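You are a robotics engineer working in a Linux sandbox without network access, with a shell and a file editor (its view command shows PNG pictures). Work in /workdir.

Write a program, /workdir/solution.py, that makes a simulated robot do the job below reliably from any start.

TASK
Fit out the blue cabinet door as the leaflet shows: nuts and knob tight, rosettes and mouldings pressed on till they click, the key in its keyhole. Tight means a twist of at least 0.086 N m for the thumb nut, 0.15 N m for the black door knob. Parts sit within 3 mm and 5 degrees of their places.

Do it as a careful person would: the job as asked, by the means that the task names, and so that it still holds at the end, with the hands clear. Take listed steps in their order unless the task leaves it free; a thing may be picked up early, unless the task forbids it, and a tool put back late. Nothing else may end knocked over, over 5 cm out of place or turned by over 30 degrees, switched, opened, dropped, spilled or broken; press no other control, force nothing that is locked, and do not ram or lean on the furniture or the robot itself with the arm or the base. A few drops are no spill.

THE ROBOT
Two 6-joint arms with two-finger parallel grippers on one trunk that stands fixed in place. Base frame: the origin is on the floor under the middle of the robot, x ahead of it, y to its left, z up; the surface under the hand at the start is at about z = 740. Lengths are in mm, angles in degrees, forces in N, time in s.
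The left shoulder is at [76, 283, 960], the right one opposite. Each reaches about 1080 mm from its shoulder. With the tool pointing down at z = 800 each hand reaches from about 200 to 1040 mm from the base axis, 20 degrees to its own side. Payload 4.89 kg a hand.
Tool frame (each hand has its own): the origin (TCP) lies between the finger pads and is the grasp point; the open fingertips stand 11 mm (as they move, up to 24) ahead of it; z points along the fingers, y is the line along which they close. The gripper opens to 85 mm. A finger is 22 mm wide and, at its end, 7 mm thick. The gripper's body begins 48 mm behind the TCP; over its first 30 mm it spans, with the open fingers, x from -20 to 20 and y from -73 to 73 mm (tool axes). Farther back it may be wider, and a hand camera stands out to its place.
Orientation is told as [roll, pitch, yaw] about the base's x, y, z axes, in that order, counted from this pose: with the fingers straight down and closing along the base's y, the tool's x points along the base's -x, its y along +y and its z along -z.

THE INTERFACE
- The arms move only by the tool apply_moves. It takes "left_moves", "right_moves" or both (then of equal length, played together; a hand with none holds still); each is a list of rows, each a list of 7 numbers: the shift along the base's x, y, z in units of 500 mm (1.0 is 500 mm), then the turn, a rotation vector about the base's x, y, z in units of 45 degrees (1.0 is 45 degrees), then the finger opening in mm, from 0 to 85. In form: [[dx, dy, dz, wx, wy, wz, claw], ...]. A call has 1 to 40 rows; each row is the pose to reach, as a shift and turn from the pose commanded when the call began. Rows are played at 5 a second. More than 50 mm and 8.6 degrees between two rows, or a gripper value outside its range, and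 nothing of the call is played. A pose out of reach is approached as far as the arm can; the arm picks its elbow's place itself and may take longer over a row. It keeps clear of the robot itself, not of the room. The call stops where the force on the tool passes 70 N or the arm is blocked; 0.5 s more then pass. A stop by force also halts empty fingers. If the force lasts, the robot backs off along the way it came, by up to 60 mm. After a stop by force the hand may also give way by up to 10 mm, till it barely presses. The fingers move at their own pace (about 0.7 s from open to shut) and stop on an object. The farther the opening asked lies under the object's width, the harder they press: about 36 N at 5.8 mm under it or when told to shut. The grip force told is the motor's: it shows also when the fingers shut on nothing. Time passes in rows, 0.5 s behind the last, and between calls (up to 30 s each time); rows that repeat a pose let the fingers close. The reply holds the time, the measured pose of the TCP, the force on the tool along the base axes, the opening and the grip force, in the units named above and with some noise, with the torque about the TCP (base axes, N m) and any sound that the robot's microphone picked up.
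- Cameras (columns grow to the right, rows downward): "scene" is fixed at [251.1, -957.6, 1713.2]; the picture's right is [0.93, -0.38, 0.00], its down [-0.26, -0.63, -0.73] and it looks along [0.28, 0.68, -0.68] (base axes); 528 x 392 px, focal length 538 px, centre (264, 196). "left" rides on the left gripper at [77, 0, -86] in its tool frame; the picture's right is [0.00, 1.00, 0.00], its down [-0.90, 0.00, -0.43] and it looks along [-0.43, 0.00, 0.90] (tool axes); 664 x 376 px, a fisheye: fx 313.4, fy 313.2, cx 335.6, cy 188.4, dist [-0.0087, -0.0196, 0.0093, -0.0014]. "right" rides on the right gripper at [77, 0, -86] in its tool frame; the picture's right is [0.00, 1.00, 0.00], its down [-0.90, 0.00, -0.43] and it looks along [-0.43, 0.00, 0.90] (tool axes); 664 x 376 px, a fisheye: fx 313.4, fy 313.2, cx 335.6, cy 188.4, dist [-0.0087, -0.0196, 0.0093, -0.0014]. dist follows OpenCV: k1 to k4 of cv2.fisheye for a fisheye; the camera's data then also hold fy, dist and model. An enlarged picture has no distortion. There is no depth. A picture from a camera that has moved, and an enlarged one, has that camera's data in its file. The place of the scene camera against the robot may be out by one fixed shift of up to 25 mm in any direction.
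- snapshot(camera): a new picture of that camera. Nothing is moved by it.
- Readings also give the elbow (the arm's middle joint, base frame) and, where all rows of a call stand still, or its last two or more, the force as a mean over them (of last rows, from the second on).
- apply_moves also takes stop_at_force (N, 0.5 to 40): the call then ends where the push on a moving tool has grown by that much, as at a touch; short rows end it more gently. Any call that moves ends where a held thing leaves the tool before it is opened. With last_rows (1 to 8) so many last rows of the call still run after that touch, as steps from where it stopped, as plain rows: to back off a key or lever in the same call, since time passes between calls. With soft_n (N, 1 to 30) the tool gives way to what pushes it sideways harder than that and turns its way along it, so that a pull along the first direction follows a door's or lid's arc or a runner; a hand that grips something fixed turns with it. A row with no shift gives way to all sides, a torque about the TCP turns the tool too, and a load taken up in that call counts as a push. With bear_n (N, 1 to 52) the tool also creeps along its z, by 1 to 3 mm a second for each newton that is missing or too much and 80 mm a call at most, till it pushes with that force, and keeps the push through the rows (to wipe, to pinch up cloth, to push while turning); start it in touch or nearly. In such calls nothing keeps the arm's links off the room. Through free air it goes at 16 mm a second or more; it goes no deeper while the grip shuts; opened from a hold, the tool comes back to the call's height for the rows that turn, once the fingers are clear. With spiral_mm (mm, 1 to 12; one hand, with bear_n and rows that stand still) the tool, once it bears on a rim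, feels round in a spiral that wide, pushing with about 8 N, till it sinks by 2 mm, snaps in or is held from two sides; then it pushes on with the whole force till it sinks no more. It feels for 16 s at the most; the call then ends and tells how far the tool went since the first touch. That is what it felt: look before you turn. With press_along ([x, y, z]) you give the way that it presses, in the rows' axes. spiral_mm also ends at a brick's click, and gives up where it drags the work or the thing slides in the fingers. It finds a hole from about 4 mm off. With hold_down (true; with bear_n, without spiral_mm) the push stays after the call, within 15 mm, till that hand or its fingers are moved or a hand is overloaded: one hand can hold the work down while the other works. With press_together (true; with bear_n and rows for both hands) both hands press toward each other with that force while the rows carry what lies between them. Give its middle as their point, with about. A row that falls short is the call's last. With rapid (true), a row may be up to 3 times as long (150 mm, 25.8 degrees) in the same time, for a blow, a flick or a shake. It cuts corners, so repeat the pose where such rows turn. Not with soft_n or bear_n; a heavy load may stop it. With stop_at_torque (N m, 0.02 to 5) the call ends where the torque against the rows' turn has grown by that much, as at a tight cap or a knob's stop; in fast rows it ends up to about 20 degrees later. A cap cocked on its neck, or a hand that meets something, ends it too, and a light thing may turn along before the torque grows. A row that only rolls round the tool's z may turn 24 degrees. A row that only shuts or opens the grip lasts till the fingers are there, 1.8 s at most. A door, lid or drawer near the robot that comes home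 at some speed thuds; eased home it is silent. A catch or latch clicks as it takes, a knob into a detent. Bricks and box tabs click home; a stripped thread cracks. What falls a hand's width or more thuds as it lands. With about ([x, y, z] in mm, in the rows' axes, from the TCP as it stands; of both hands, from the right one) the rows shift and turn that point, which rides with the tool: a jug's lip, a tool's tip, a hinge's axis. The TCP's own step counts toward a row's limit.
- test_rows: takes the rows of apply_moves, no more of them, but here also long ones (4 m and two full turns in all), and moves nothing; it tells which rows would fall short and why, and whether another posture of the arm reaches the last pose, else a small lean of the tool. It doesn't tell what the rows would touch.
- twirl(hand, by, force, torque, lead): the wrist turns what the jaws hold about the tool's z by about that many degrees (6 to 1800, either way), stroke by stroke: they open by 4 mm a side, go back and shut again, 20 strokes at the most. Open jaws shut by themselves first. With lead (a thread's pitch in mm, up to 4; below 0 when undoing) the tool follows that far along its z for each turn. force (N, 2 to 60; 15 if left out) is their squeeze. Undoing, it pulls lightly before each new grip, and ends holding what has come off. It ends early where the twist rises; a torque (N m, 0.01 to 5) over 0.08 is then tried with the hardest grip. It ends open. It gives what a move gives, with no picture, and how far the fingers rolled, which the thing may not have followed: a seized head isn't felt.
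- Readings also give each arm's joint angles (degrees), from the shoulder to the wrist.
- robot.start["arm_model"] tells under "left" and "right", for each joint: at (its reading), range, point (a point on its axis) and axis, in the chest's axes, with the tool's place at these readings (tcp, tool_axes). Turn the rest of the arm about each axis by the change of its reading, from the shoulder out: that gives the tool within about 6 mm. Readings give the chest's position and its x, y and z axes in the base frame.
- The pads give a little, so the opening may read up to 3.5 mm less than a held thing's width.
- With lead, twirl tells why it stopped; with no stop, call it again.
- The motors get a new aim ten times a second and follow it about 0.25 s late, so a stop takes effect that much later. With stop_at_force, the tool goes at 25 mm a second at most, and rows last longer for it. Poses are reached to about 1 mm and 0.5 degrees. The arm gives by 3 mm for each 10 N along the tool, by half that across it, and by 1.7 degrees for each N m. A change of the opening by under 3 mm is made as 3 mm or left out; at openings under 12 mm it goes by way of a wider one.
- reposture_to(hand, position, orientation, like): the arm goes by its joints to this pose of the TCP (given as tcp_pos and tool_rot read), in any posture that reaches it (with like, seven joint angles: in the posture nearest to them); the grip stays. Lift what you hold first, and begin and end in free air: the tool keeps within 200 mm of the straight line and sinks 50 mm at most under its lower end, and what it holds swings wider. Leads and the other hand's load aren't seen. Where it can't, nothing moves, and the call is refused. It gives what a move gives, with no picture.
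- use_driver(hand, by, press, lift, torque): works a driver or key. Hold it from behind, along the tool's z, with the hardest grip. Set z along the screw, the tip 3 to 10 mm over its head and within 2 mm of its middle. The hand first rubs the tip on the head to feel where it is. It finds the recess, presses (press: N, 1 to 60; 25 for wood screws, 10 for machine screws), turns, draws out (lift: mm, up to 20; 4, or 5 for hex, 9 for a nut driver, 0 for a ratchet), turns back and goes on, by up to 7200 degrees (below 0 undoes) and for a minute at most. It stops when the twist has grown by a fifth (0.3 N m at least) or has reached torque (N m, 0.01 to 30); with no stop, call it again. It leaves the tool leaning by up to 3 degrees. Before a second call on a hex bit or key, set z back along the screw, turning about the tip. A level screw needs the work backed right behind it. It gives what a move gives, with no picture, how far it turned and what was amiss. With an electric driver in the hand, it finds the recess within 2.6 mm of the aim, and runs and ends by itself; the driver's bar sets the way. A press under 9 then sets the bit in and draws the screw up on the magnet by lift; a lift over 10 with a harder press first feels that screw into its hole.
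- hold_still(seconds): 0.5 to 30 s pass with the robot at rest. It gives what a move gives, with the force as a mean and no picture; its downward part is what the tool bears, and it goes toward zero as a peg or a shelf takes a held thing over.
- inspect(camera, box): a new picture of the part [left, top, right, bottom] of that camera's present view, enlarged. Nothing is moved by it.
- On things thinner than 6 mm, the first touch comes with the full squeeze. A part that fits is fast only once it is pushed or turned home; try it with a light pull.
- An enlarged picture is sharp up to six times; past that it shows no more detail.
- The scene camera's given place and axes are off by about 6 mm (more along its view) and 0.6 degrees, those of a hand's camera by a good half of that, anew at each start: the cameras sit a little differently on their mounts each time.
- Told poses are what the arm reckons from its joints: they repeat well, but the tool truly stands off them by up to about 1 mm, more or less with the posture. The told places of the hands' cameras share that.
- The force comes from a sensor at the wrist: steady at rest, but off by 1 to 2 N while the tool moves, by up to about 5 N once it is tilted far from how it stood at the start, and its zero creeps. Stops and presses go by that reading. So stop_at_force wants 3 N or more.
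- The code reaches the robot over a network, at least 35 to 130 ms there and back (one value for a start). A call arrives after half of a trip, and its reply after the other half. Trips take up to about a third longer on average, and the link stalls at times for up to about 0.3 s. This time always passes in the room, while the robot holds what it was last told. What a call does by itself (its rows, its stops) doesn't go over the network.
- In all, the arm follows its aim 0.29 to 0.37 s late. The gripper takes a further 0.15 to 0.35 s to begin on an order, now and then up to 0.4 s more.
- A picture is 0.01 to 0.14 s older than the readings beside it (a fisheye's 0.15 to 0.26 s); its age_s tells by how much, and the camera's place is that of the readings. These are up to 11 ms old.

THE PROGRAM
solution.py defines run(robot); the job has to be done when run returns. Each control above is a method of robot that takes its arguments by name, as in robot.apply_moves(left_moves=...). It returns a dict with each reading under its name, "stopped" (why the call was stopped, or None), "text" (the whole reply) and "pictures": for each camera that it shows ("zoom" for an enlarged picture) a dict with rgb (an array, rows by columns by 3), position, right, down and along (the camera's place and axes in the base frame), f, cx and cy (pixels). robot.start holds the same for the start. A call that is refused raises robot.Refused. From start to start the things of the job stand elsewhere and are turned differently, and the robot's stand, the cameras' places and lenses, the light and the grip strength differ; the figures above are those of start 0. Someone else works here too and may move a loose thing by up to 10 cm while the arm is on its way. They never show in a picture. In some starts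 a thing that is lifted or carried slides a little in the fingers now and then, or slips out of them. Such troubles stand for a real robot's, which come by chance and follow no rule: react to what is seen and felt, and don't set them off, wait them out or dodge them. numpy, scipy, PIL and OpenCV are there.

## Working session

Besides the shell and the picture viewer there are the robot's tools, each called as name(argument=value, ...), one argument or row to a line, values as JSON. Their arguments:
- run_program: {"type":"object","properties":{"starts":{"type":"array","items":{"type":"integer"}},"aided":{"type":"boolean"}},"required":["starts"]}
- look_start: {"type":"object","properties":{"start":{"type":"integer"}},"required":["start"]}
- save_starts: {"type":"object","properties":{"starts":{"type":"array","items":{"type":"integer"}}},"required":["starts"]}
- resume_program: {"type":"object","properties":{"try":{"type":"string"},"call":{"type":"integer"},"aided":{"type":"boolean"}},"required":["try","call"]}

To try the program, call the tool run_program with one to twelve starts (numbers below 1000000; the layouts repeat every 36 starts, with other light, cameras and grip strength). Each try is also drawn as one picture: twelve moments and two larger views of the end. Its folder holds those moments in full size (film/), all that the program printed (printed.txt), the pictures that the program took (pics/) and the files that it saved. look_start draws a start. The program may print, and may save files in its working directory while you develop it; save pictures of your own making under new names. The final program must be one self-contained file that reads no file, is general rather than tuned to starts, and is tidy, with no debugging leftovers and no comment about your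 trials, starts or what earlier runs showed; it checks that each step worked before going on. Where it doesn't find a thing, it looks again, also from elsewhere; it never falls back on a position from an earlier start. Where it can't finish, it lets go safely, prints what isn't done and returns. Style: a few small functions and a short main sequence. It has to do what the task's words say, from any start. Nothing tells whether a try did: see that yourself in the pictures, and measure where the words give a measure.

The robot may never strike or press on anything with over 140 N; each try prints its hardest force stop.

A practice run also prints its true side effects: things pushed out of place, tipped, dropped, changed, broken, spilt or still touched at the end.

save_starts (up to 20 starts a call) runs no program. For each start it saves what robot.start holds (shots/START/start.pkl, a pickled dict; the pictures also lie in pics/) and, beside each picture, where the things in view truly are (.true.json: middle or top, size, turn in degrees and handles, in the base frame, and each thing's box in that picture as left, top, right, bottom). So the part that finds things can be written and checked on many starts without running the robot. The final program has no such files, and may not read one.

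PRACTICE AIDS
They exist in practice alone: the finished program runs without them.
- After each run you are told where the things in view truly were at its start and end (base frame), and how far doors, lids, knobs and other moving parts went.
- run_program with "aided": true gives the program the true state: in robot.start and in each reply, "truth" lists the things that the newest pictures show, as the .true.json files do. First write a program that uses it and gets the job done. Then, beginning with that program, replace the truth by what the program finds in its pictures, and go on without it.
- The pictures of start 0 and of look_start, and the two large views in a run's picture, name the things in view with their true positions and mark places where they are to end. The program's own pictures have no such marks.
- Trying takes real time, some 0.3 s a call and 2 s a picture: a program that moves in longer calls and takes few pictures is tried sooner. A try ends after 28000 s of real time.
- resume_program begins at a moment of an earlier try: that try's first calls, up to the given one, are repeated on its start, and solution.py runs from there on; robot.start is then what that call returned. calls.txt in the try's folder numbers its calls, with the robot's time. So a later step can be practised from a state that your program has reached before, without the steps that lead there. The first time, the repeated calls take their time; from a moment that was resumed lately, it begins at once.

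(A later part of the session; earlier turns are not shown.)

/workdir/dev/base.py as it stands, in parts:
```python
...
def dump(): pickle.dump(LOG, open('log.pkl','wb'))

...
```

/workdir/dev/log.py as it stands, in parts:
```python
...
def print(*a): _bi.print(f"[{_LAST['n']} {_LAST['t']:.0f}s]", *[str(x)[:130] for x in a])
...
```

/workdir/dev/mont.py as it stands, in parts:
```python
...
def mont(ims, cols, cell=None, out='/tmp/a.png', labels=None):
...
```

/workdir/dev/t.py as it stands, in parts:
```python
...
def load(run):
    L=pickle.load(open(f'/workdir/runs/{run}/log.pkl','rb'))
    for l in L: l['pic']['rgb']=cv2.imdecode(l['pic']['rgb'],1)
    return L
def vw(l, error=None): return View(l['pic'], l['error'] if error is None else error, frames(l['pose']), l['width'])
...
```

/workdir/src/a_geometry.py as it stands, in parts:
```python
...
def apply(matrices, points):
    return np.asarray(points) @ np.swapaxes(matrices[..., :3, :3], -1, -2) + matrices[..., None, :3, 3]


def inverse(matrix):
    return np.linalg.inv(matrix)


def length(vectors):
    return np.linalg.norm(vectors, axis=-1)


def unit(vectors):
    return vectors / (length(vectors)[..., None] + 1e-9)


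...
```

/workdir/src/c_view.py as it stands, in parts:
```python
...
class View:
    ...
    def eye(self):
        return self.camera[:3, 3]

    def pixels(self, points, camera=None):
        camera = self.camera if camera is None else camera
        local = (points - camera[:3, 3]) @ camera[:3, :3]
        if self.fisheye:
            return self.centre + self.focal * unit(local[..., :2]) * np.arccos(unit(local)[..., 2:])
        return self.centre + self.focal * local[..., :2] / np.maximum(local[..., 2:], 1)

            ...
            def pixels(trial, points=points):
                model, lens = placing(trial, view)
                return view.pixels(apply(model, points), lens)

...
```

```bash
cd /workdir && cat src/f_job.py
```

```text
# ---------------------------------------------------------------- looking

def door_views(bench, arm):
    """Pictures of the door from different places and turns of one hand."""
    heading, views = np.degrees(arm.heading(bench.door[:3, 3])), []
    spots = [(-140, 0, 228, 0), (-30, 110 * arm.sign, 228, 0), (-30, -110 * arm.sign, 228, 0)]
    for x, y, z, yaw in spots + [(0, 0, 158, heading + turn) for turn in (-115, 0, 115)]:
        bench.go(arm, np.r_[bench.door[:3, 3] + (x, y, z), 0, 0, yaw], 85)
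        views.append(arm.picture())
    return views


def find_door(bench, arm):
    """Finds the door as this hand has it, and the error of its camera."""
    for _ in range(3):
        views = door_views(bench, arm)
        arm.door, arm.camera_error, share = calibrate(views, rough_door(views[:3]))
        bench.door = arm.door
        if share > 0.4:
            return
    raise Lost('the door was not found')


def survey(bench):
    """Finds the door, the leaflet and the loose parts."""
    for arm in bench.arms:
        arm.reach(arm.rest)
    for arm in bench.arms:
        find_door(bench, arm)
    views = [bench.look_at(spot) for spot in bench.lookouts()]
    for view, prism in itertools.product(views, DOOR[:6]):
        view.hide(apply(bench.door, cloud([prism], 10)))
    bench.leaflet = find_leaflet([view for view, (x, _) in zip(views, LOOKOUTS) if x > 200], bench.door)
    for view in views:
        bench.note(view)
    look_in_window(bench)


def look_in_window(bench):
    """The door's window is deep, so the camera has to be right over it."""
    for side in (1, -1):
        bench.note(bench.look_at(apply(bench.door, [(0, 47 * side, 0)])[0], 200, 90 * side))


def search(bench, kind, near):
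    """Looks over the table, outward from a point and from several sides, till one more part of this kind shows."""
    spots, known = sorted(bench.lookouts(), key=lambda spot: length(spot - near)), len(bench.loose([kind]))
    look_in_window(bench)
    for (height, yaw), spot in itertools.product(((230, 0), (230, 70), (230, -70), (310, 0)), [near, *spots]):
        if len(bench.loose([kind])) > known:
            return
        bench.note(bench.look_at(spot, height, yaw))
    raise Lost(f'no {kind.name} was found')


def orient_key(bench, key):
    """Looks at the key from its side, and turns its frame so that x points along the bit."""
    yaw = wrap(poses_of(key.place)[5] + 90, 180)
    view = bench.look_at(apply(frame(*key.at, yaw), [(-70, 0, 0)])[0], 140, yaw)
    key.place = measure(view, KEY, key.place).place
    if not bit_ahead(view, key):
        key.place = key.place @ frame(yaw=180)


def aim(bench, plan, opening):
    """Brings the hand over a part and measures it. Returns whether it still lies as planned."""
    arm, part, before = plan.arm, plan.part, plan.part.place
    above = hover(before @ plan.grip, before)
    bench.go(arm, above, 85 if arm.gaps(above, 85, bench.obstacles(arm)).min() > 3 else opening)
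    view = arm.picture()
    bench.note(view)
    if part not in bench.loose():
        return False
    close = measure(view, part.kind, part.place)
    if close.quality > 0.35:
        part.place = close.place
    return length(part.at - before[:3, 3]) < 4 and abs(poses_of(inverse(before) @ part.place)[5]) < 5


# ---------------------------------------------------------------- handling

def descend(arm, pose, opening):
    """Comes down on a pose in stages, which evens out the joints' friction, and stops at anything in the way."""
    arm.stay(opening, rows=1)
    arm.reach(raised(pose, 50))
    arm.reach(raised(pose, 16), stop_at_force=8)
    arm.reach(pose, step=3, stop_at_force=6)


def lower(arm, pose, free):
    """Lowers the hand, through the last free mm gently, till it touches. Returns how far over the pose it is then."""
    arm.reach(raised(pose, free + 12), stop_at_force=8)
    arm.reach(raised(pose, free + 3), step=3, stop_at_force=8)
    arm.move(raised(pose, -3), step=1.2, stop_at_force=3)
    return arm.pose[2] - pose[2]


def let_go(arm, opening):
    """Opens the fingers and lifts them to the carrying height."""
    arm.stay(opening)
    arm.move(raised(arm.pose, 20), step=10)
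    arm.move(raised(arm.pose, max(CARRY + 30 - arm.pose[2], 10)))


def check_grip(arm, kind):
    if abs(arm.width - kind.width) > 2.5:
        raise Trouble(f'the {kind.name} is not in the fingers as it should be')


def take(bench, plan):
    """Grips and lifts a part. Returns the plan with the grip as it came out."""
    part, arm = plan.part, plan.arm
    bench.seen.remove(part)
    descend(arm, poses_of(part.place @ plan.grip), part.kind.opening)
    arm.stay(0)
    check_grip(arm, part.kind)
    miss = apply(inverse(part.place @ plan.grip), [arm.pose[:3]])[0]
    bench.held = plan = plan._replace(grip=plan.grip @ frame(miss[0], 0, miss[2]))
    arm.reach(hover(frames(arm.pose), part.place), step=25)
    return plan


def carry(bench, plan, height):
    """Brings the held part to a height over its goal."""
    kind, arm = plan.part.kind, plan.arm
    bench.go(arm, hover(plan.goal @ plan.grip, plan.goal), load=apply(inverse(plan.grip), body(kind)))
    arm.reach(raised(poses_of(plan.goal @ plan.grip), height))
    check_grip(arm, kind)


def release(bench):
    let_go(bench.held.arm, bench.held.part.kind.opening)
    bench.held = None


def put_down(bench, plan):
    carry(bench, plan, 35)
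    lower(plan.arm, poses_of(plan.goal @ plan.grip), 3)
    release(bench)
    bench.seen.append(Part(plan.part.kind, plan.goal, plan.part.quality))


def set_aside(bench, plan):
    put_down(bench, take(bench, plan))


def drag(bench, plan):
    arm, part = plan.arm, plan.part
    bench.seen.remove(part)
    arm.stay(0)
    arm.reach(raised(poses_of(part.place @ plan.grip), 45))
    lower(arm, poses_of(part.place @ plan.grip), 8)
    way = line(arm.aim, arm.aim + np.r_[plan.goal[:3, 3] - part.at, 0, 0, 0], 5)
    arm.play([arm.aim] * 4 + list(way), bear_n=6, press_along=[0, 0, -1])
    let_go(arm, 0)
    bench.note(bench.look_at(plan.goal[:3, 3], 200))


def make_reachable(bench, parts, seat):
    """Moves one of these parts, or else a part that hems it in, a step toward where it can go to its seat."""
    neighbours = sorted(bench.loose(), key=lambda other: length(other.at - parts[0].at))[1:4]
    for group in (parts, neighbours):
        for planner, mover in ((bench.aside, set_aside), (bench.drag, drag)):
            for part in group:
                plan = part.kind is not KEY and planner(part, seat if part in parts else None)
                if plan:
                    if aim(bench, plan, 0 if mover is drag else part.kind.opening):
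                        mover(bench, plan)
                    return
    raise Lost(f'no {seat.kind.name} can be reached')


# ---------------------------------------------------------------- fitting

def line_up(bench, plan):
    """The pose that seats the held part, from one picture that shows both it and the door."""
    kind, arm, grip = plan.part.kind, plan.arm, plan.grip
    view, hand = arm.picture(), frames(arm.pose)
    held = measure(view, kind, hand @ inverse(grip), 3)
    if kind is HINGE and held.quality > 0.35:
        grip = inverse(held.place) @ hand
    for part in [held, *bench.fitted]:
        view.hide(apply(part.place, body(part.kind)))
    return poses_of(door_shift(view, arm.door) @ plan.goal @ grip)


def set_on(arm, pose, seat):
    """Lowers the held part over its studs or into its hole, feeling round for them if need be."""
    if lower(arm, pose, seat.entry) > seat.rest + 1.7 and seat.kind is not HINGE:
        arm.stay(rows=5, bear_n=7, press_along=[0, 0, -1], spiral_mm=4)
    check_grip(arm, seat.kind)
    if arm.pose[2] - pose[2] > seat.rest + 3.2:
        raise Trouble(f'the {seat.kind.name} does not go on')


def screw_down(arm, kind, pose):
    """Twirls a part till it is tight. The fingers keep their height, clear of the hinge, as it runs down in them."""
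    turned = 0
    for _ in range(8):
        stop = arm.call('twirl', hand=arm.side, by=1800, force=15, torque=THREADS[kind], lead=0.1) or ''
        turned += float(arm.reply['text'].split('fingers rolled:')[1].split()[0])
        if 'rose to the torque' in stop and turned > 1800:
            return True
        if stop:  # a twist that comes early is a finger that touches below; else the fingers have slipped off above
            pose = raised(pose, 0.8 if 'twist' in stop else -0.8)
        pose[5] = arm.pose[5]
        arm.stay(kind.width + 8)
        arm.play([raised(pose, 4), raised(pose, 4), raised(pose, 2), pose])
    return False


def press_home(bench, part, force):
    """Presses on the middle of a part with the shut fingers. Returns whether it clicked."""
    plan = bench.press(part, part.place[None])
    if plan is None:
        return False
    arm, clicks = plan.arm, plan.arm.clicks
    bench.go(arm, hover(part.place @ plan.grip, part.place), 0)
    lower(arm, poses_of(part.place @ plan.grip), 4)
    arm.stay(rows=10, bear_n=force)
    let_go(arm, 0)
    return arm.clicks > clicks


def install(bench, plan, seat):
    kind, arm, clicks = seat.kind, plan.arm, plan.arm.clicks
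    plan = take(bench, plan)
    carry(bench, plan, seat.entry + 20)
    pose = line_up(bench, plan)
    set_on(arm, pose, seat)
    if kind in THREADS and not screw_down(arm, kind, raised(pose, seat.rest)):
        bench.faults.append(f'a {kind.name} did not come tight')
    if kind in PUSHES and abs(plan.grip[0, 3]) < 20:
        arm.stay(rows=10, bear_n=PUSHES[kind])
    release(bench)
    part = Part(kind, plan.goal)
    if kind in PUSHES and arm.clicks == clicks and not any(press_home(bench, part, PUSHES[kind] + more) for more in (0, 15)):
        bench.faults.append(f'a {kind.name} did not click')
    bench.fitted.append(part)


def recover(bench):
    """After some trouble: puts a part that is still held back where it lay, frees the hands and looks again."""
    plan = bench.held
    if plan and abs(plan.arm.width - plan.part.kind.width) < 2.5:
        plan.arm.move(raised(plan.arm.pose, max(CARRY + 30 - plan.arm.pose[2], 10)), step=10)
        put_down(bench, plan._replace(goal=plan.part.place))
    bench.held = None
    for arm in bench.arms:
        if length(arm.pose[:3] - arm.rest[:3]) > 20:
            let_go(arm, arm.claw or min(arm.width + 6, 85))
            bench.note(bench.look_at(arm.pose[:3], 220))


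def advance(bench, seat):
    """Does the next thing that a step of the leaflet needs."""
    hemmed, parts = next(bench.shut_in(), None), bench.loose([seat.kind])
    missing = [kind for kind in KINDS if len(bench.loose([kind])) < bench.wanted(kind)]
    if hemmed:
        make_reachable(bench, [hemmed], next(later for later in SEATS if later.kind is hemmed.kind))
    elif not parts or missing and seat.kind is PANEL:  # the panel would cover a part that lies in the window
        search(bench, missing[0], bench.last_seen.get(missing[0], bench.door[:3, 3]))
    else:
        if seat.kind is KEY:
            orient_key(bench, parts[0])
        plan = easiest([bench.direct(part, seat) for part in parts])
        bench.last_seen[seat.kind] = (plan.part if plan else parts[0]).at
        if plan is None:
            make_reachable(bench, parts, seat)
        elif aim(bench, plan, seat.kind.opening):
            install(bench, plan, seat)


def fit(bench, seat):
    """One step of the leaflet, taken up again after any trouble."""
    done, troubled = len(bench.fitted), False
    for _ in range(24):
        try:
            if troubled:
                recover(bench)
            troubled = False
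            advance(bench, seat)
        except Trouble as trouble:
            print(trouble)
            troubled = True
        if len(bench.fitted) > done:
            return
    raise Lost(f'the {seat.kind.name} could not be fitted')


def run(robot):
    bench = Bench(robot)
    try:
        survey(bench)
        for seat in SEATS:
            fit(bench, seat)
    except (Lost, Trouble) as trouble:
        bench.faults.append(str(trouble))
    for fault in bench.faults:
        print('Not done:', fault)
    for arm in bench.arms:
        bench.go(arm, arm.rest)
```

```bash
cd /workdir && cat dev/drop.py dev/log.py dev/t.py dev/v.py dev/dbg.py dev/sub.py; ls runs | tail -15; ls runs/020_start37; du -sh runs
```

```text
def make_reachable(bench, parts, seat): raise Lost('skip')
Bench.shut_in = lambda self: iter(())
def search(bench, kind, near): raise Lost('skip')
def screw_down(arm, kind, pose): return True
def advance(bench, seat):
    parts = [p for p in bench.loose([seat.kind]) if all(length(p.at[:2] - d) > 25 for d in _dropped)]
    if not parts: raise Lost('skip')
    if seat.kind is KEY: orient_key(bench, parts[0])
    plan = easiest([bench.direct(part, seat) for part in parts])
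    if plan is None: raise Lost('skip')
    if aim(bench, plan, seat.kind.opening): install(bench, plan, seat)
def fit(bench, seat):
    done = len(bench.fitted)
    for _ in range(2):
        try:
            advance(bench, seat)
        except Lost: break
        except Trouble as t:
            print(t)
            try: recover(bench)
            except Trouble: pass
        if len(bench.fitted) > done: return
    bench.fitted.append(Part(seat.kind, frame(2000)))
_real, _dropped = install, []
def install(bench, plan, seat):
    rng = np.random.default_rng(int(abs(plan.part.at[0] * 1000)))
    arm, kind = plan.arm, seat.kind
    if kind is SHORT or rng.random() > {NUT: 0.5, ROSETTE: 0.5, HINGE: 0.5, PANEL: 0.3, LONG: 0.9}.get(kind, 0.85):
        return _real(bench, plan, seat)
    plan = take(bench, plan)
    target = bench.route(arm, hover(plan.goal @ plan.grip, plan.goal), arm.width, apply(inverse(plan.grip), body(kind)))[0]
    way = line(arm.aim, target, 30)[:30]
    k = rng.integers(0, max(len(way) - 1, 1))
    way[:, 3] += np.minimum(np.arange(len(way)) + 1, 5) * rng.uniform(-3, 3)
    here, ahead = frames(arm.aim), frames(way)
    turns = Rotation.from_matrix(ahead[:, :3, :3] @ here[:3, :3].T).as_rotvec(degrees=True)
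    rows = np.c_[(ahead[:, :3, 3] - here[:3, 3]) / 500, turns / 45, np.where(np.arange(len(way)) >= k, kind.width + 12, 0)]
    arm.call('apply_moves', **{arm.side + '_moves': rows.tolist()}, rapid=True)
    arm.claw = kind.width + 12
    arm.stay()
    bench.held = None
    bench.fitted.append(Part(kind, frame(2000)))
    at, truth = way[min(k + 1, len(way) - 1), :3], []
    def overview():
        for yaw in (0, 100, -100):
            bench.look_at(at, 230, yaw); truth.extend(_LAST['reply'].get('truth') or [])
    overview()
    known = [p.at[:2] for p in bench.loose() + bench.fitted] + _dropped
    name = {'knob': 'door knob'}.get(kind.name, kind.name)
    new = [t for t in truth if name in t['name'] and all(length(t['centre'][:2] - q) > 7 for q in known)]
    if new:
        centre = np.array(min(new, key=lambda t: length(t['centre'][:2] - at[:2]))['centre'], float)
        _dropped.append(centre[:2])
        bench.look_round(centre + rng.normal(0, 2, 3), length(body(kind)[:, :2]).max() + 25 + 15 * (kind is KEY))


# ---- dev only
import pickle as _pk, traceback as _tb, sys as _sys, builtins as _bi
_LOG, _CALLS, _LAST = [], [], {'t': 0, 'n': 0}
def _stack():
    f, names = _sys._getframe(2), []
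    while f and f.f_code.co_name != '_run' and len(names) < 12:
        if f.f_code.co_name == 'run': break
        names.append(f.f_code.co_name); f = f.f_back
    return '/'.join(n for n in names[::-1] if n not in ('call', 'play', 'move', 'reach', '_logged', '<listcomp>') and n[0] != '_')
def print(*a): _bi.print(f"[{_LAST['n']} {_LAST['t']:.0f}s]", *[str(x)[:130] for x in a])
class _Spy:
    def __init__(s, robot): s._r = robot; s.start = robot.start; s.Refused = robot.Refused; s.n = 0
    def __getattr__(s, name):
        def call(**k):
            r = getattr(s._r, name)(**k); s.n += 1; _LAST['reply'] = r; _LAST['n'] = s.n
            if 'time_s' in r:
                _LAST['t'] = r['time_s']
                side = k.get('hand') or ('left' if 'left_moves' in k else 'right')
                _CALLS.append(dict(n=s.n, t=r['time_s'], name=name, side=side, where=_stack(), opts={a: b for a, b in k.items() if 'moves' not in a}, stop=r['stopped'],
                    pose=np.r_[r[side + '_tcp_pos'], r[side + '_tool_rot']], w=r[side + '_grip_width'], F=r[side + '_contact_force'], M=r[side + '_moment'], step=len(_LAST['bench'].fitted) if 'bench' in _LAST else 0, truth=r.get('truth'), keys=name=='twirl' and list(r), plan=(lambda p: p and (p.part.kind.name, p.part.place, p.grip, p.goal))(_loc('plan')),
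                    extra=[l for l in r['text'].split('\n') if not l.startswith(('left_', 'right_', 'chest', 'time_s', 'left joints', 'right joints', 'stopped in', 'stops so'))]))
            return r
        return call
_init = Bench.__init__
def _init2(self, robot): _init(self, robot); _LAST['bench'] = self
Bench.__init__ = _init2
def _loc(name):
    f = _sys._getframe(2)
    while f:
        if name in f.f_locals: return f.f_locals[name]
        f = f.f_back
_picture = Arm.picture
def _logged(self, *a, **k):
    v = _picture(self, *a, **k); r = _LAST['reply']; b = _LAST.get('bench'); plan = _loc('plan'); grip = plan and plan.grip; pose = _loc('pose')
    p = dict(r['pictures']['zoom']); p['rgb'] = cv2.imencode('.png', v.rgb)[1]
    _LOG.append(dict(pic=p, error=self.camera_error, pose=self.pose, width=self.width, side=self.side, door=self.door, truth=r.get('truth'), t=_LAST.get('t'), n=_LAST['n'], tag=_stack(),
        leaflet=b and b.leaflet, step=b and len(b.fitted), seen=b and [(q.kind.name, q.place, q.quality) for q in b.seen], fitted=b and [(q.kind.name, q.place) for q in b.fitted],
        plan=plan and (plan.part.kind.name, plan.part.place, plan.grip, plan.goal), grip=grip, target=pose))
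    return v
Arm.picture = _logged
_run = run
def run(robot):
    try:
        _run(_Spy(robot))
    except Exception:
        _bi.print('CRASH', _tb.format_exc()[-700:])
    finally:
        _pk.dump(_LOG, open('log.pkl', 'wb')); _pk.dump(_CALLS, open('calls.pkl', 'wb'))
        print('fitted', len(_LAST['bench'].fitted))
import sys, pickle, glob, time
sys.path.insert(0,'/workdir'); sys.path.insert(0,'/workdir/dev')
import numpy as np, cv2
np.set_printoptions(suppress=True, precision=2, linewidth=170)
exec(''.join(open(f).read() for f in sorted(glob.glob('/workdir/src/[a-z]_*.py'))))
from mont import mont
def load(run):
    L=pickle.load(open(f'/workdir/runs/{run}/log.pkl','rb'))
    for l in L: l['pic']['rgb']=cv2.imdecode(l['pic']['rgb'],1)
    return L
def vw(l, error=None): return View(l['pic'], l['error'] if error is None else error, frames(l['pose']), l['width'])
def dots(im, px, c=(255,0,255)):
    for u,v in px:
        if 0<=u<im.shape[1]-1 and 0<=v<im.shape[0]-1: im[int(round(v)),int(round(u))]=c
S11=[0,1,3,4,5,6,7,8,10,13,16,19]
def load11(s):
    C=pickle.load(open('/workdir/dev/cal011.pkl','rb')); L=load(f'011_start{s}')
    for l in L: l['door'],l['error']=C[s,l['side']]
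    return L
TRUTH=pickle.load(open('/workdir/dev/truth.pkl','rb'))
from t import *
K={k.name:k for k in KINDS}
def crop(v,F,k,half,size=300,extra=(),at=None):
    loops=[apply(F,k.outline(apply(inverse(F),[v.eye])[0])[:,0])] if k else [F[None,:3,3]]
    px=v.pixels(np.vstack(loops)); c=px.mean(0) if at is None else v.pixels(np.array([at]))[0]; h=half*v.focal/length(v.eye-F[:3,3]); sc=size/2/h
    M=np.array([[sc,0,size/2-c[0]*sc],[0,sc,size/2-c[1]*sc]]); im=cv2.warpAffine(v.rgb,M,(size,size),flags=cv2.INTER_CUBIC); dots(im,px*sc+M[:,2])
    for e in extra: dots(im,v.pixels(e)*sc+M[:,2],(0,255,0))
    return im
from t import *
def prep(l):
    v=vw(l)
    for prism in DOOR[:6]+ROOM[3:]: v.hide(apply(l['door'],cloud([prism],10)))
    if l['leaflet'] is not None:
        for place,prisms in LEAFLET: v.hide(apply(l['leaflet']@place,cloud(prisms,10)))
    return v
def hues_of(v,door):
    hues=v.logs[...,:2]-v.logs[...,1:]; table=v.pixels(grid(door,WORK_AREA,TABLE-DOOR_TOP,6))
    return hues-np.median(v.sample(hues,table)[v.sees(table)],0)
def _f(f): return f if '/' in f else '/workdir/src/'+f+('' if f.endswith('.py') else '.py')
def sub(f,a,b):
    f=_f(f); s=open(f).read(); assert s.count(a)==1,(f,a,s.count(a)); open(f,'w').write(s.replace(a,b))
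def between(f,a,b,new):
    f=_f(f); s=open(f).read(); i=s.index(a); j=s.index(b,i) if b else len(s); open(f,'w').write(s[:i]+new+s[j:])
019_start17
019_start18
019_start19
019_start4
019_start7
020_start37
020_start38
020_start39
020_start41
020_start42
020_start44
020_start45
020_start46
020_start49
020_start52
calls.pkl
calls.txt
film
film.png
log.pkl
pics
printed.txt
solution.py
5.4G	runs
```

```bash
cd /workdir/dev && cat > g0.py <<'E'
from v import *
G=[]
for s in [37,38,39,41,42,44,45,46,49,52]:
    L=load(f'020_start{s}')
    i=0
    while i<len(L):
        if 'overview' in L[i]['tag']:
            j=i
            while j<len(L) and ('overview' in L[j]['tag']) and L[j]['step']==L[i]['step']: j+=1
            k=j
            while k<len(L) and 'look_round' in L[k]['tag']: k+=1
            kind=L[i]['plan'][0]
            G.append(dict(s=s,kind=kind,over=L[i:j],round=L[j:k]))
            i=k
        else: i+=1
# true part: nearest truth to the look_round centre
for n,g in enumerate(G):
    g['truth']=None
    if g['round']:
        A=0;b=0
        for l in g['round']:
            v=vw(l); d=v.camera[:3,2]; P=np.eye(3)-np.outer(d,d); A=A+P; b=b+P@v.eye
        c=np.linalg.solve(A,b); g['c']=c
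        T=[t for l in g['round']+g['over'] for t in (l['truth'] or []) if g['kind'].split()[-1] in t['name']]
        t=min(T,key=lambda t:length(np.array(t['centre'])-c)); g['truth']=t
        print(n,g['s'],g['kind'],len(g['over']),len(g['round']),np.round(apply(inverse(g['round'][0]['door']),[t['centre']])[0]),round(length(np.array(t['centre'])-c),1),t.get('yaw'),t.get('tilt'),t['size'])
    else: print(n,g['s'],g['kind'],'no round')
pickle.dump(G,open('drops020.pkl','wb'))
print(G[0]['truth'])
E
python g0.py
```

```text
0 37 hinge 3 4 [154.  -4. -30.] 71.3 -31.0 168 [72.0, 48.0, 12.0]
1 37 thumb nut 3 4 [101. 229. -23.] 101.8 -45.0 90 [18.0, 18.0, 20.0]
2 37 backplate 3 4 [ -3.  53. -28.] 103.0 156.0 180 [34.0, 34.0, 9.0]
3 37 knob 3 4 [-144.  -14.  -16.] 120.6 -86.0 90 [32.0, 32.0, 32.0]
4 37 rosette 3 4 [-54. 164. -19.] 68.5 72.0 90 [26.0, 26.0, 16.0]
5 37 long moulding 3 4 [  39. -255.  -26.] 159.9 -61.0 169 [176.0, 18.0, 13.0]
6 37 key 3 4 [ 41. 180. -29.] 108.3 141.0 90 [24.0, 6.0, 58.0]
7 38 thumb nut 3 4 [-85. 221. -23.] 121.1 -158.0 90 [18.0, 18.0, 20.0]
8 38 backplate 3 4 [-73. 135.   4.] 126.4 176.0 0 [34.0, 34.0, 9.0]
9 38 rosette 3 4 [ 51. 192. -24.] 121.6 130.0 0 [26.0, 26.0, 16.0]
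10 38 rosette 3 4 [ 51. 192. -24.] 111.0 130.0 0 [26.0, 26.0, 16.0]
11 38 rosette 3 4 [-48. 107.  13.] 124.8 71.0 90 [26.0, 26.0, 16.0]
12 38 long moulding 3 4 [  78. -187.  -26.] 160.6 -145.0 0 [176.0, 18.0, 13.0]
13 38 long moulding 3 4 [-57. -54.   9.] 164.6 -70.0 90 [176.0, 18.0, 13.0]
14 39 hinge 3 4 [-57. 246. -26.] 135.9 142.0 0 [72.0, 48.0, 12.0]
15 39 thumb nut 3 4 [-35. 244. -20.] 120.9 108.0 90 [18.0, 18.0, 20.0]
16 39 backplate 3 4 [ -7. 114.   4.] 128.4 -100.0 0 [34.0, 34.0, 9.0]
17 39 knob 3 4 [-25.  16. -17.] 115.4 -88.0 68 [32.0, 32.0, 32.0]
18 39 rosette 3 4 [ -8. -62. -24.] 116.5 -167.0 0 [26.0, 26.0, 16.0]
19 39 long moulding 3 4 [  14. -207.  -26.] 150.5 -148.0 0 [176.0, 18.0, 13.0]
20 39 key 3 4 [ 65. 271. -20.] 131.2 -105.0 89 [24.0, 6.0, 58.0]
21 41 thumb nut 3 4 [-202.  328.  -22.] 108.2 175.0 0 [18.0, 18.0, 20.0]
22 41 thumb nut 3 4 [-179.  243.  -23.] 106.4 -170.0 90 [18.0, 18.0, 20.0]
23 41 thumb nut 3 4 [ -2.  74. -22.] 77.5 28.0 0 [18.0, 18.0, 20.0]
24 41 knob 3 4 [-26.  59. -16.] 115.2 -130.0 90 [32.0, 32.0, 32.0]
25 41 rosette 3 4 [ 65. 102.   8.] 109.7 104.0 0 [26.0, 26.0, 16.0]
26 41 long moulding 3 4 [  12. -249.  -26.] 148.2 -26.0 169 [176.0, 18.0, 13.0]
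27 41 key 3 4 [ 41. 187. -29.] 117.7 -26.0 90 [24.0, 6.0, 58.0]
28 42 hinge 3 4 [159.  61. -30.] 83.3 -90.0 168 [72.0, 48.0, 12.0]
29 42 thumb nut 3 4 [-63. 137.  10.] 107.6 -158.0 0 [18.0, 18.0, 20.0]
30 42 thumb nut 3 4 [ 23. 183. -23.] 109.7 -14.0 90 [18.0, 18.0, 20.0]
31 42 backplate 3 4 [-87.  46.   4.] 110.2 -109.0 0 [34.0, 34.0, 9.0]
32 42 knob 3 4 [-37. 130.  16.] 110.3 32.0 90 [32.0, 32.0, 32.0]
33 42 panel 3 4 [-30. -22.  14.] 159.5 81.0 9 [195.0, 119.0, 18.0]
34 42 rosette 3 4 [139. -54. -19.] 110.7 -76.0 90 [26.0, 26.0, 16.0]
35 42 rosette 3 4 [48. 20.  2.] 109.1 104.0 33 [26.0, 26.0, 16.0]
36 42 rosette 3 4 [-71. 182. -24.] 110.5 49.0 0 [26.0, 26.0, 16.0]
37 42 rosette 3 4 [-158.  194.  -19.] 112.2 -178.0 90 [26.0, 26.0, 16.0]
38 42 long moulding 3 4 [  31. -138.    8.] 153.1 -65.0 169 [176.0, 18.0, 13.0]
39 42 long moulding 3 4 [-31. -39.  30.] 152.7 -70.0 9 [176.0, 18.0, 13.0]
40 42 key 3 4 [-41. 202. -23.] 118.5 -38.0 76 [24.0, 6.0, 58.0]
41 44 hinge 3 4 [164. 320. -26.] 57.0 -78.0 0 [72.0, 48.0, 12.0]
42 44 hinge 3 4 [-96. 250. -26.] 119.4 -24.0 0 [72.0, 48.0, 12.0]
43 44 thumb nut 3 4 [-48. 114.  10.] 108.1 -105.0 0 [18.0, 18.0, 20.0]
44 44 thumb nut 3 4 [-209.  114.  -22.] 104.7 109.0 0 [18.0, 18.0, 20.0]
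45 44 backplate 3 4 [ -4.  73. -28.] 51.6 136.0 180 [34.0, 34.0, 9.0]
46 44 knob 3 4 [-147.   -9.  -17.] 112.6 47.0 68 [32.0, 32.0, 32.0]
47 44 rosette 3 4 [ 34. 255. -24.] 105.7 168.0 0 [26.0, 26.0, 16.0]
48 44 key 3 4 [-54.  66.   3.] 109.6 -178.0 90 [24.0, 6.0, 58.0]
49 45 hinge 3 4 [148.  81. -10.] 121.6 19.0 28 [72.0, 48.0, 12.0]
50 45 thumb nut 3 4 [221. 345. -22.] 106.4 23.0 0 [18.0, 18.0, 20.0]
51 45 backplate 3 4 [-255.  313.  -28.] 109.0 -25.0 0 [34.0, 34.0, 9.0]
52 45 rosette 3 4 [-50.  12.   8.] 111.7 -46.0 1 [26.0, 26.0, 16.0]
53 45 rosette 3 4 [-45. 267. -24.] 108.8 172.0 0 [26.0, 26.0, 16.0]
54 45 long moulding 3 4 [ 157. -257.  -26.] 151.3 174.0 0 [176.0, 18.0, 13.0]
55 45 long moulding 3 4 [-190. -141.  -26.] 150.9 98.0 0 [176.0, 18.0, 13.0]
56 45 key 3 4 [ 1. 56.  3.] 113.7 5.0 90 [24.0, 6.0, 58.0]
57 46 thumb nut 3 4 [63. 81.  9.] 114.2 32.0 90 [18.0, 18.0, 20.0]
58 46 thumb nut 3 4 [-38.  13. -23.] 55.2 -71.0 86 [18.0, 18.0, 20.0]
59 46 backplate 3 4 [ 18. 264. -28.] 115.4 37.0 0 [34.0, 34.0, 9.0]
60 46 knob 3 4 [-138.  -11.  -16.] 114.5 10.0 180 [32.0, 32.0, 32.0]
61 46 rosette 3 4 [ 49. 102.   8.] 116.6 -156.0 0 [26.0, 26.0, 16.0]
62 46 long moulding 3 4 [ -33. -281.  -18.] 148.7 -59.0 8 [176.0, 18.0, 13.0]
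63 49 hinge 3 4 [-120.  266.  -17.] 128.7 -61.0 30 [72.0, 48.0, 12.0]
64 49 hinge 3 4 [  1. -29. -26.] 132.6 -122.0 0 [72.0, 48.0, 12.0]
65 49 thumb nut 3 4 [-39.  23. -23.] 59.1 -172.0 90 [18.0, 18.0, 20.0]
66 49 backplate 3 4 [-91. 127.   4.] 113.2 51.0 0 [34.0, 34.0, 9.0]
67 49 knob 3 4 [ 32. -54. -14.] 120.7 135.0 148 [32.0, 32.0, 32.0]
68 49 rosette 3 4 [126. 219. -19.] 109.6 -147.0 90 [26.0, 26.0, 16.0]
69 49 rosette 3 4 [-19. -32. -21.] 116.8 -20.0 0 [26.0, 26.0, 16.0]
70 49 long moulding 3 4 [  17. -260.  -26.] 152.5 -117.0 0 [176.0, 18.0, 13.0]
71 49 key 3 4 [ 85. 230. -29.] 115.3 126.0 90 [24.0, 6.0, 58.0]
72 52 thumb nut 3 4 [-108.  117.    9.] 113.8 175.0 90 [18.0, 18.0, 20.0]
73 52 backplate 3 4 [-87.  -1.  15.] 108.5 -41.0 49 [34.0, 34.0, 9.0]
74 52 knob 3 4 [172. 208. -17.] 52.4 -2.0 68 [32.0, 32.0, 32.0]
75 52 panel 3 4 [ -99. -200.   -1.] 159.8 138.0 12 [195.0, 119.0, 18.0]
76 52 rosette 3 4 [  5. 190. -24.] 53.6 -46.0 180 [26.0, 26.0, 16.0]
77 52 rosette 3 4 [ 34. 256. -19.] 116.0 13.0 83 [26.0, 26.0, 16.0]
78 52 rosette 3 4 [ 13.  22. -24.] 109.2 161.0 180 [26.0, 26.0, 16.0]
79 52 long moulding 3 4 [28. -4. -3.] 150.1 -147.0 17 [176.0, 18.0, 13.0]
80 52 long moulding 3 4 [  13. -321.  -26.] 148.7 93.0 0 [176.0, 18.0, 13.0]
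81 52 key 3 4 [-64.  61.  12.] 125.3 -96.0 89 [24.0, 6.0, 58.0]
{'name': 'brass hinge', 'centre': [874.0, -44.0, 742.0], 'size': [72.0, 48.0, 12.0], 'yaw': -31.0, 'tilt': 168, 'foot_top_z': [731.0, 753.0]}
```

```bash
cd /workdir/dev && cat > g0.py <<'E'
from v import *
G=[]
for s in [37,38,39,41,42,44,45,46,49,52]:
    L=load(f'020_start{s}')
    i=0
    while i<len(L):
        if 'overview' in L[i]['tag']:
            j=i
            while j<len(L) and ('overview' in L[j]['tag']) and L[j]['step']==L[i]['step']: j+=1
            k=j
            while k<len(L) and 'look_round' in L[k]['tag']: k+=1
            kind=L[i]['plan'][0]
            G.append(dict(s=s,kind=kind,over=L[i:j],round=L[j:k]))
            i=k
        else: i+=1
for n,g in enumerate(G):
    g['truth']=None
    if g['round']:
        A=0;b=0
        for l in g['round']:
            v=vw(l); h,w=v.rgb.shape[:2]; d=unit(v.camera[:3,:3]@np.r_[(np.array([w,h])/2-v.centre)/v.focal,1]); P=np.eye(3)-np.outer(d,d); A=A+P; b=b+P@v.eye
        c=np.linalg.solve(A,b); g['c']=c
        T=[t for l in g['round']+g['over'] for t in (l['truth'] or []) if g['kind'].split()[-1] in t['name']]
        t=min(T,key=lambda t:length(np.array(t['centre'])-c)); g['truth']=t
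        if n<12: print(n,g['s'],g['kind'],v.rgb.shape,v.focal,v.centre,np.round(apply(inverse(g['round'][0]['door']),[t['centre']])[0]),np.round(np.array(t['centre'])-c,1),t.get('yaw'),t.get('tilt'),t['size'])
pickle.dump(G,open('drops020.pkl','wb'))
E
python g0.py; sed -n 1,40p mont.py
```

```text
0 37 hinge (664, 664, 3) 1160.2 [332.1  52.7] [154.  -4. -30.] [ 2.4 -0.8  0. ] -31.0 168 [72.0, 48.0, 12.0]
1 37 thumb nut (664, 664, 3) 1257.4 [330.2  31. ] [101. 229. -23.] [  0.1   0.3 -11.3] -45.0 90 [18.0, 18.0, 20.0]
2 37 backplate (664, 664, 3) 1255.2 [334.7  27. ] [ -3.  53. -28.] [  2.7   2.7 -14.7] 156.0 180 [34.0, 34.0, 9.0]
3 37 knob (664, 664, 3) 1257.4 [330.2  31. ] [-144.  -14.  -16.] [ 0.8 -2.8 -0.6] -86.0 90 [32.0, 32.0, 32.0]
4 37 rosette (664, 664, 3) 1325.8 [334.5 370.4] [-54. 164. -19.] [  0.9   0.6 -13.1] 72.0 90 [26.0, 26.0, 16.0]
5 37 long moulding (664, 664, 3) 731.8 [330.7 130.9] [  39. -255.  -26.] [  0.1   0.2 -15.8] -61.0 169 [176.0, 18.0, 13.0]
6 37 key (664, 664, 3) 1255.2 [334.7  27. ] [ 41. 180. -29.] [  1.7  -2.5 -14. ] 141.0 90 [24.0, 6.0, 58.0]
7 38 thumb nut (664, 664, 3) 1257.4 [330.2  31. ] [-85. 221. -23.] [-1.7  1.7  2.5] -158.0 90 [18.0, 18.0, 20.0]
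8 38 backplate (664, 664, 3) 1257.4 [330.2  31. ] [-73. 135.   4.] [-0.5 -0.7  1.4] 176.0 0 [34.0, 34.0, 9.0]
9 38 rosette (664, 664, 3) 1255.2 [334.7  27. ] [ 51. 192. -24.] [-0.3  2.3 -0.9] 130.0 0 [26.0, 26.0, 16.0]
10 38 rosette (664, 664, 3) 1257.4 [334.7  31. ] [ 69. 117.  13.] [ 3.7 -0.4 -4.1] 69.0 83 [26.0, 26.0, 16.0]
11 38 rosette (664, 664, 3) 1256.3 [329.9  26.8] [-48. 107.  13.] [-2.   0.3  1.6] 71.0 90 [26.0, 26.0, 16.0]
import sys, pickle, numpy as np, cv2
def mont(ims, cols, cell=None, out='/tmp/a.png', labels=None):
    if cell is None: cell=(max(i.shape[1] for i in ims), max(i.shape[0] for i in ims))
    rows=(len(ims)+cols-1)//cols
    M=np.zeros((rows*cell[1],cols*cell[0],3),np.uint8)
    for k,i in enumerate(ims):
        if i.ndim==2: i=np.dstack([i]*3)
        s=min(cell[0]/i.shape[1],cell[1]/i.shape[0])
        i=cv2.resize(np.ascontiguousarray(i).astype(np.uint8),(int(i.shape[1]*s),int(i.shape[0]*s)),interpolation=cv2.INTER_AREA if s<1 else cv2.INTER_CUBIC)
        if labels is not None: cv2.putText(i,str(labels[k]),(3,14),0,0.5,(255,255,0),1)
        M[(k//cols)*cell[1]:(k//cols)*cell[1]+i.shape[0],(k%cols)*cell[0]:(k%cols)*cell[0]+i.shape[1]]=i
    cv2.imwrite(out,M[...,::-1])
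if __name__=='__main__':
    L=pickle.load(open(sys.argv[1]+'/log.pkl','rb'))
    idx=eval(sys.argv[2]); cols=int(sys.argv[3]); cell=eval(sys.argv[4]); out=sys.argv[5] if len(sys.argv)>5 else '/tmp/a.png'
    mont([L[i]['rgb'] for i in idx],cols,cell,out,[f"{i} {L[i].get('tag','')}" for i in idx])
```

```bash
cd /workdir/dev && cat > g1.py <<'E'
from v import *
G=pickle.load(open('drops020.pkl','rb'))
def zoom(v,c,half,size=240):
    px=v.pixels(np.array([c],float))[0]; h=half*v.focal/((c-v.eye)@v.camera[:3,2]); sc=size/2/h
    M=np.array([[sc,0,size/2-px[0]*sc],[0,sc,size/2-px[1]*sc]]); return cv2.warpAffine(v.rgb,M,(size,size),flags=cv2.INTER_CUBIC),M
if __name__=='__main__':
    idx=eval(sys.argv[1]); half=float(sys.argv[2]); ims=[];lab=[]
    for n in idx:
        g=G[n]
        for l in g['round']:
            ims.append(zoom(vw(l),np.array(g['truth']['centre']),half,200)[0]); lab.append(f"{n} t{g['truth']['tilt']}")
    mont(ims,8,(200,200),labels=lab)
E
python g1.py "[1,7,15,22,30,57,58,65,72,23,29,44]" 20
```

```text
(no output)
```

View /tmp/a.png

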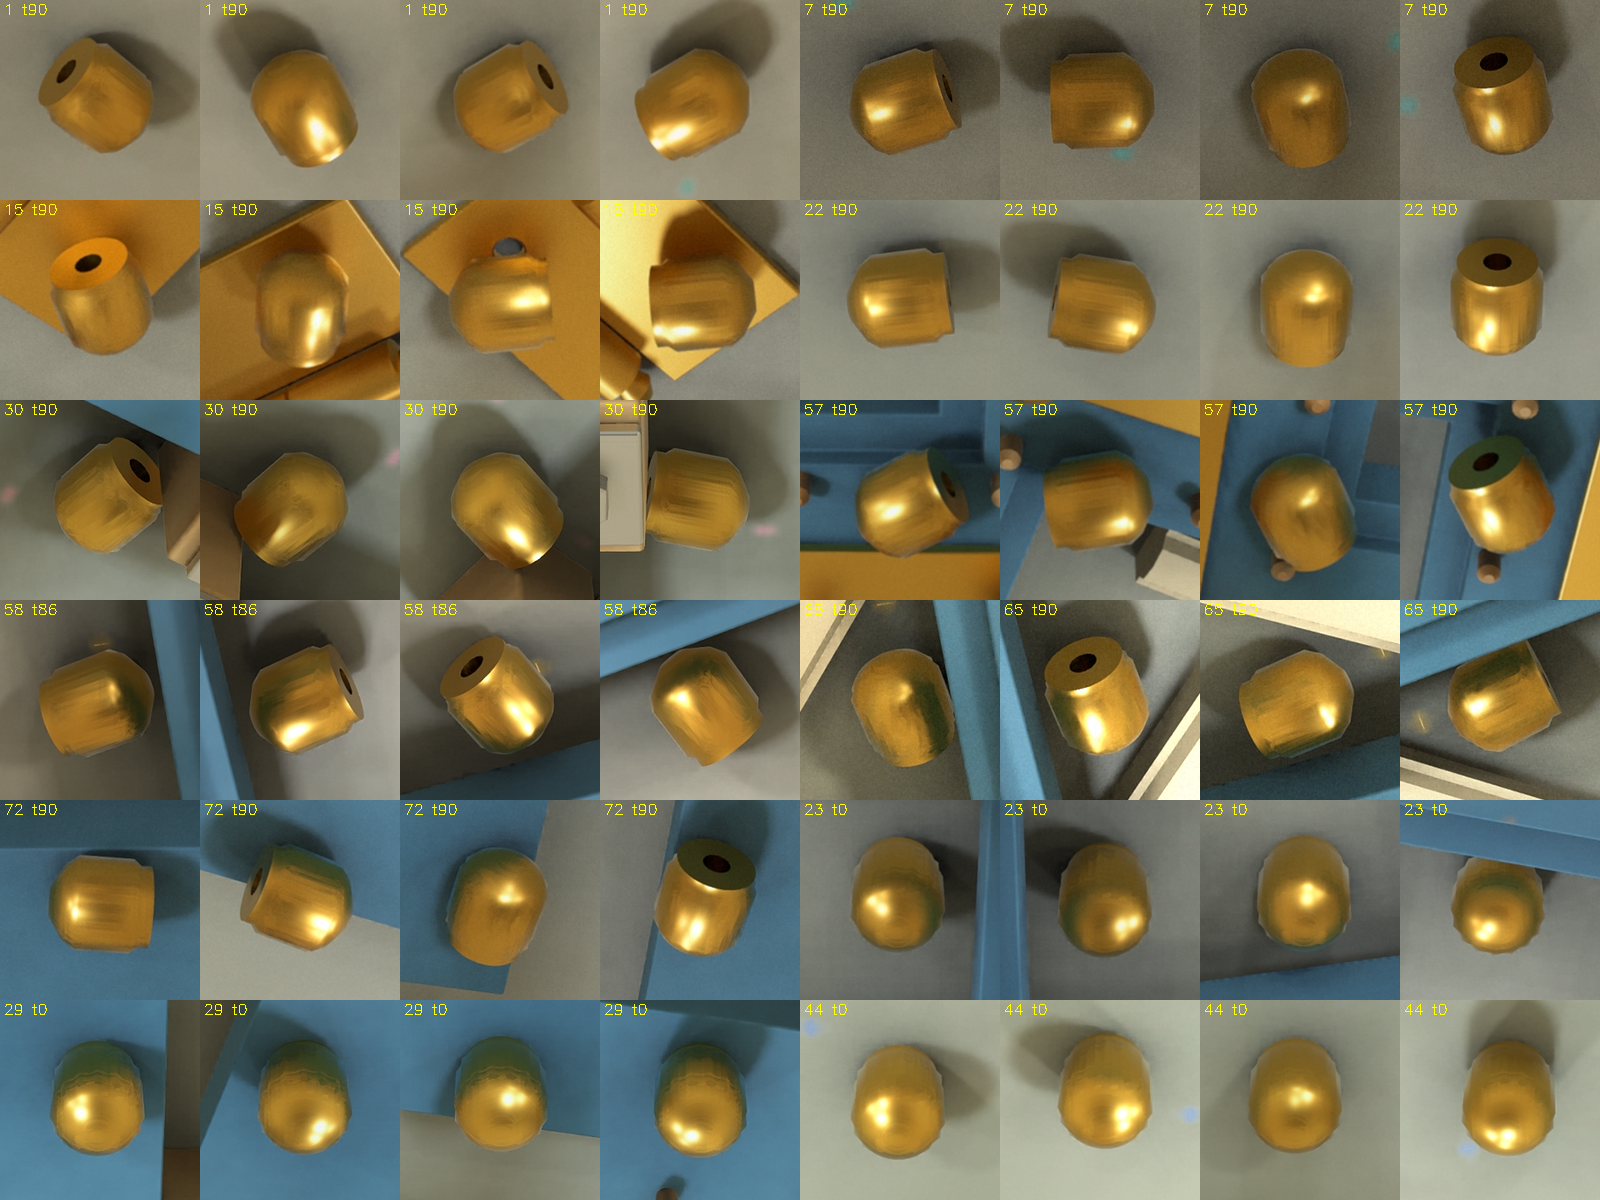

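```bash
cd /workdir/dev && python g1.py "[3,17,24,32,46,60,67,74,2,45,73,8]" 28 && cp /tmp/a.png /tmp/b.png && python g1.py "[4,10,11,34,35,52,68,76,77,78,9,25]" 22
```

```text
(no output)
```

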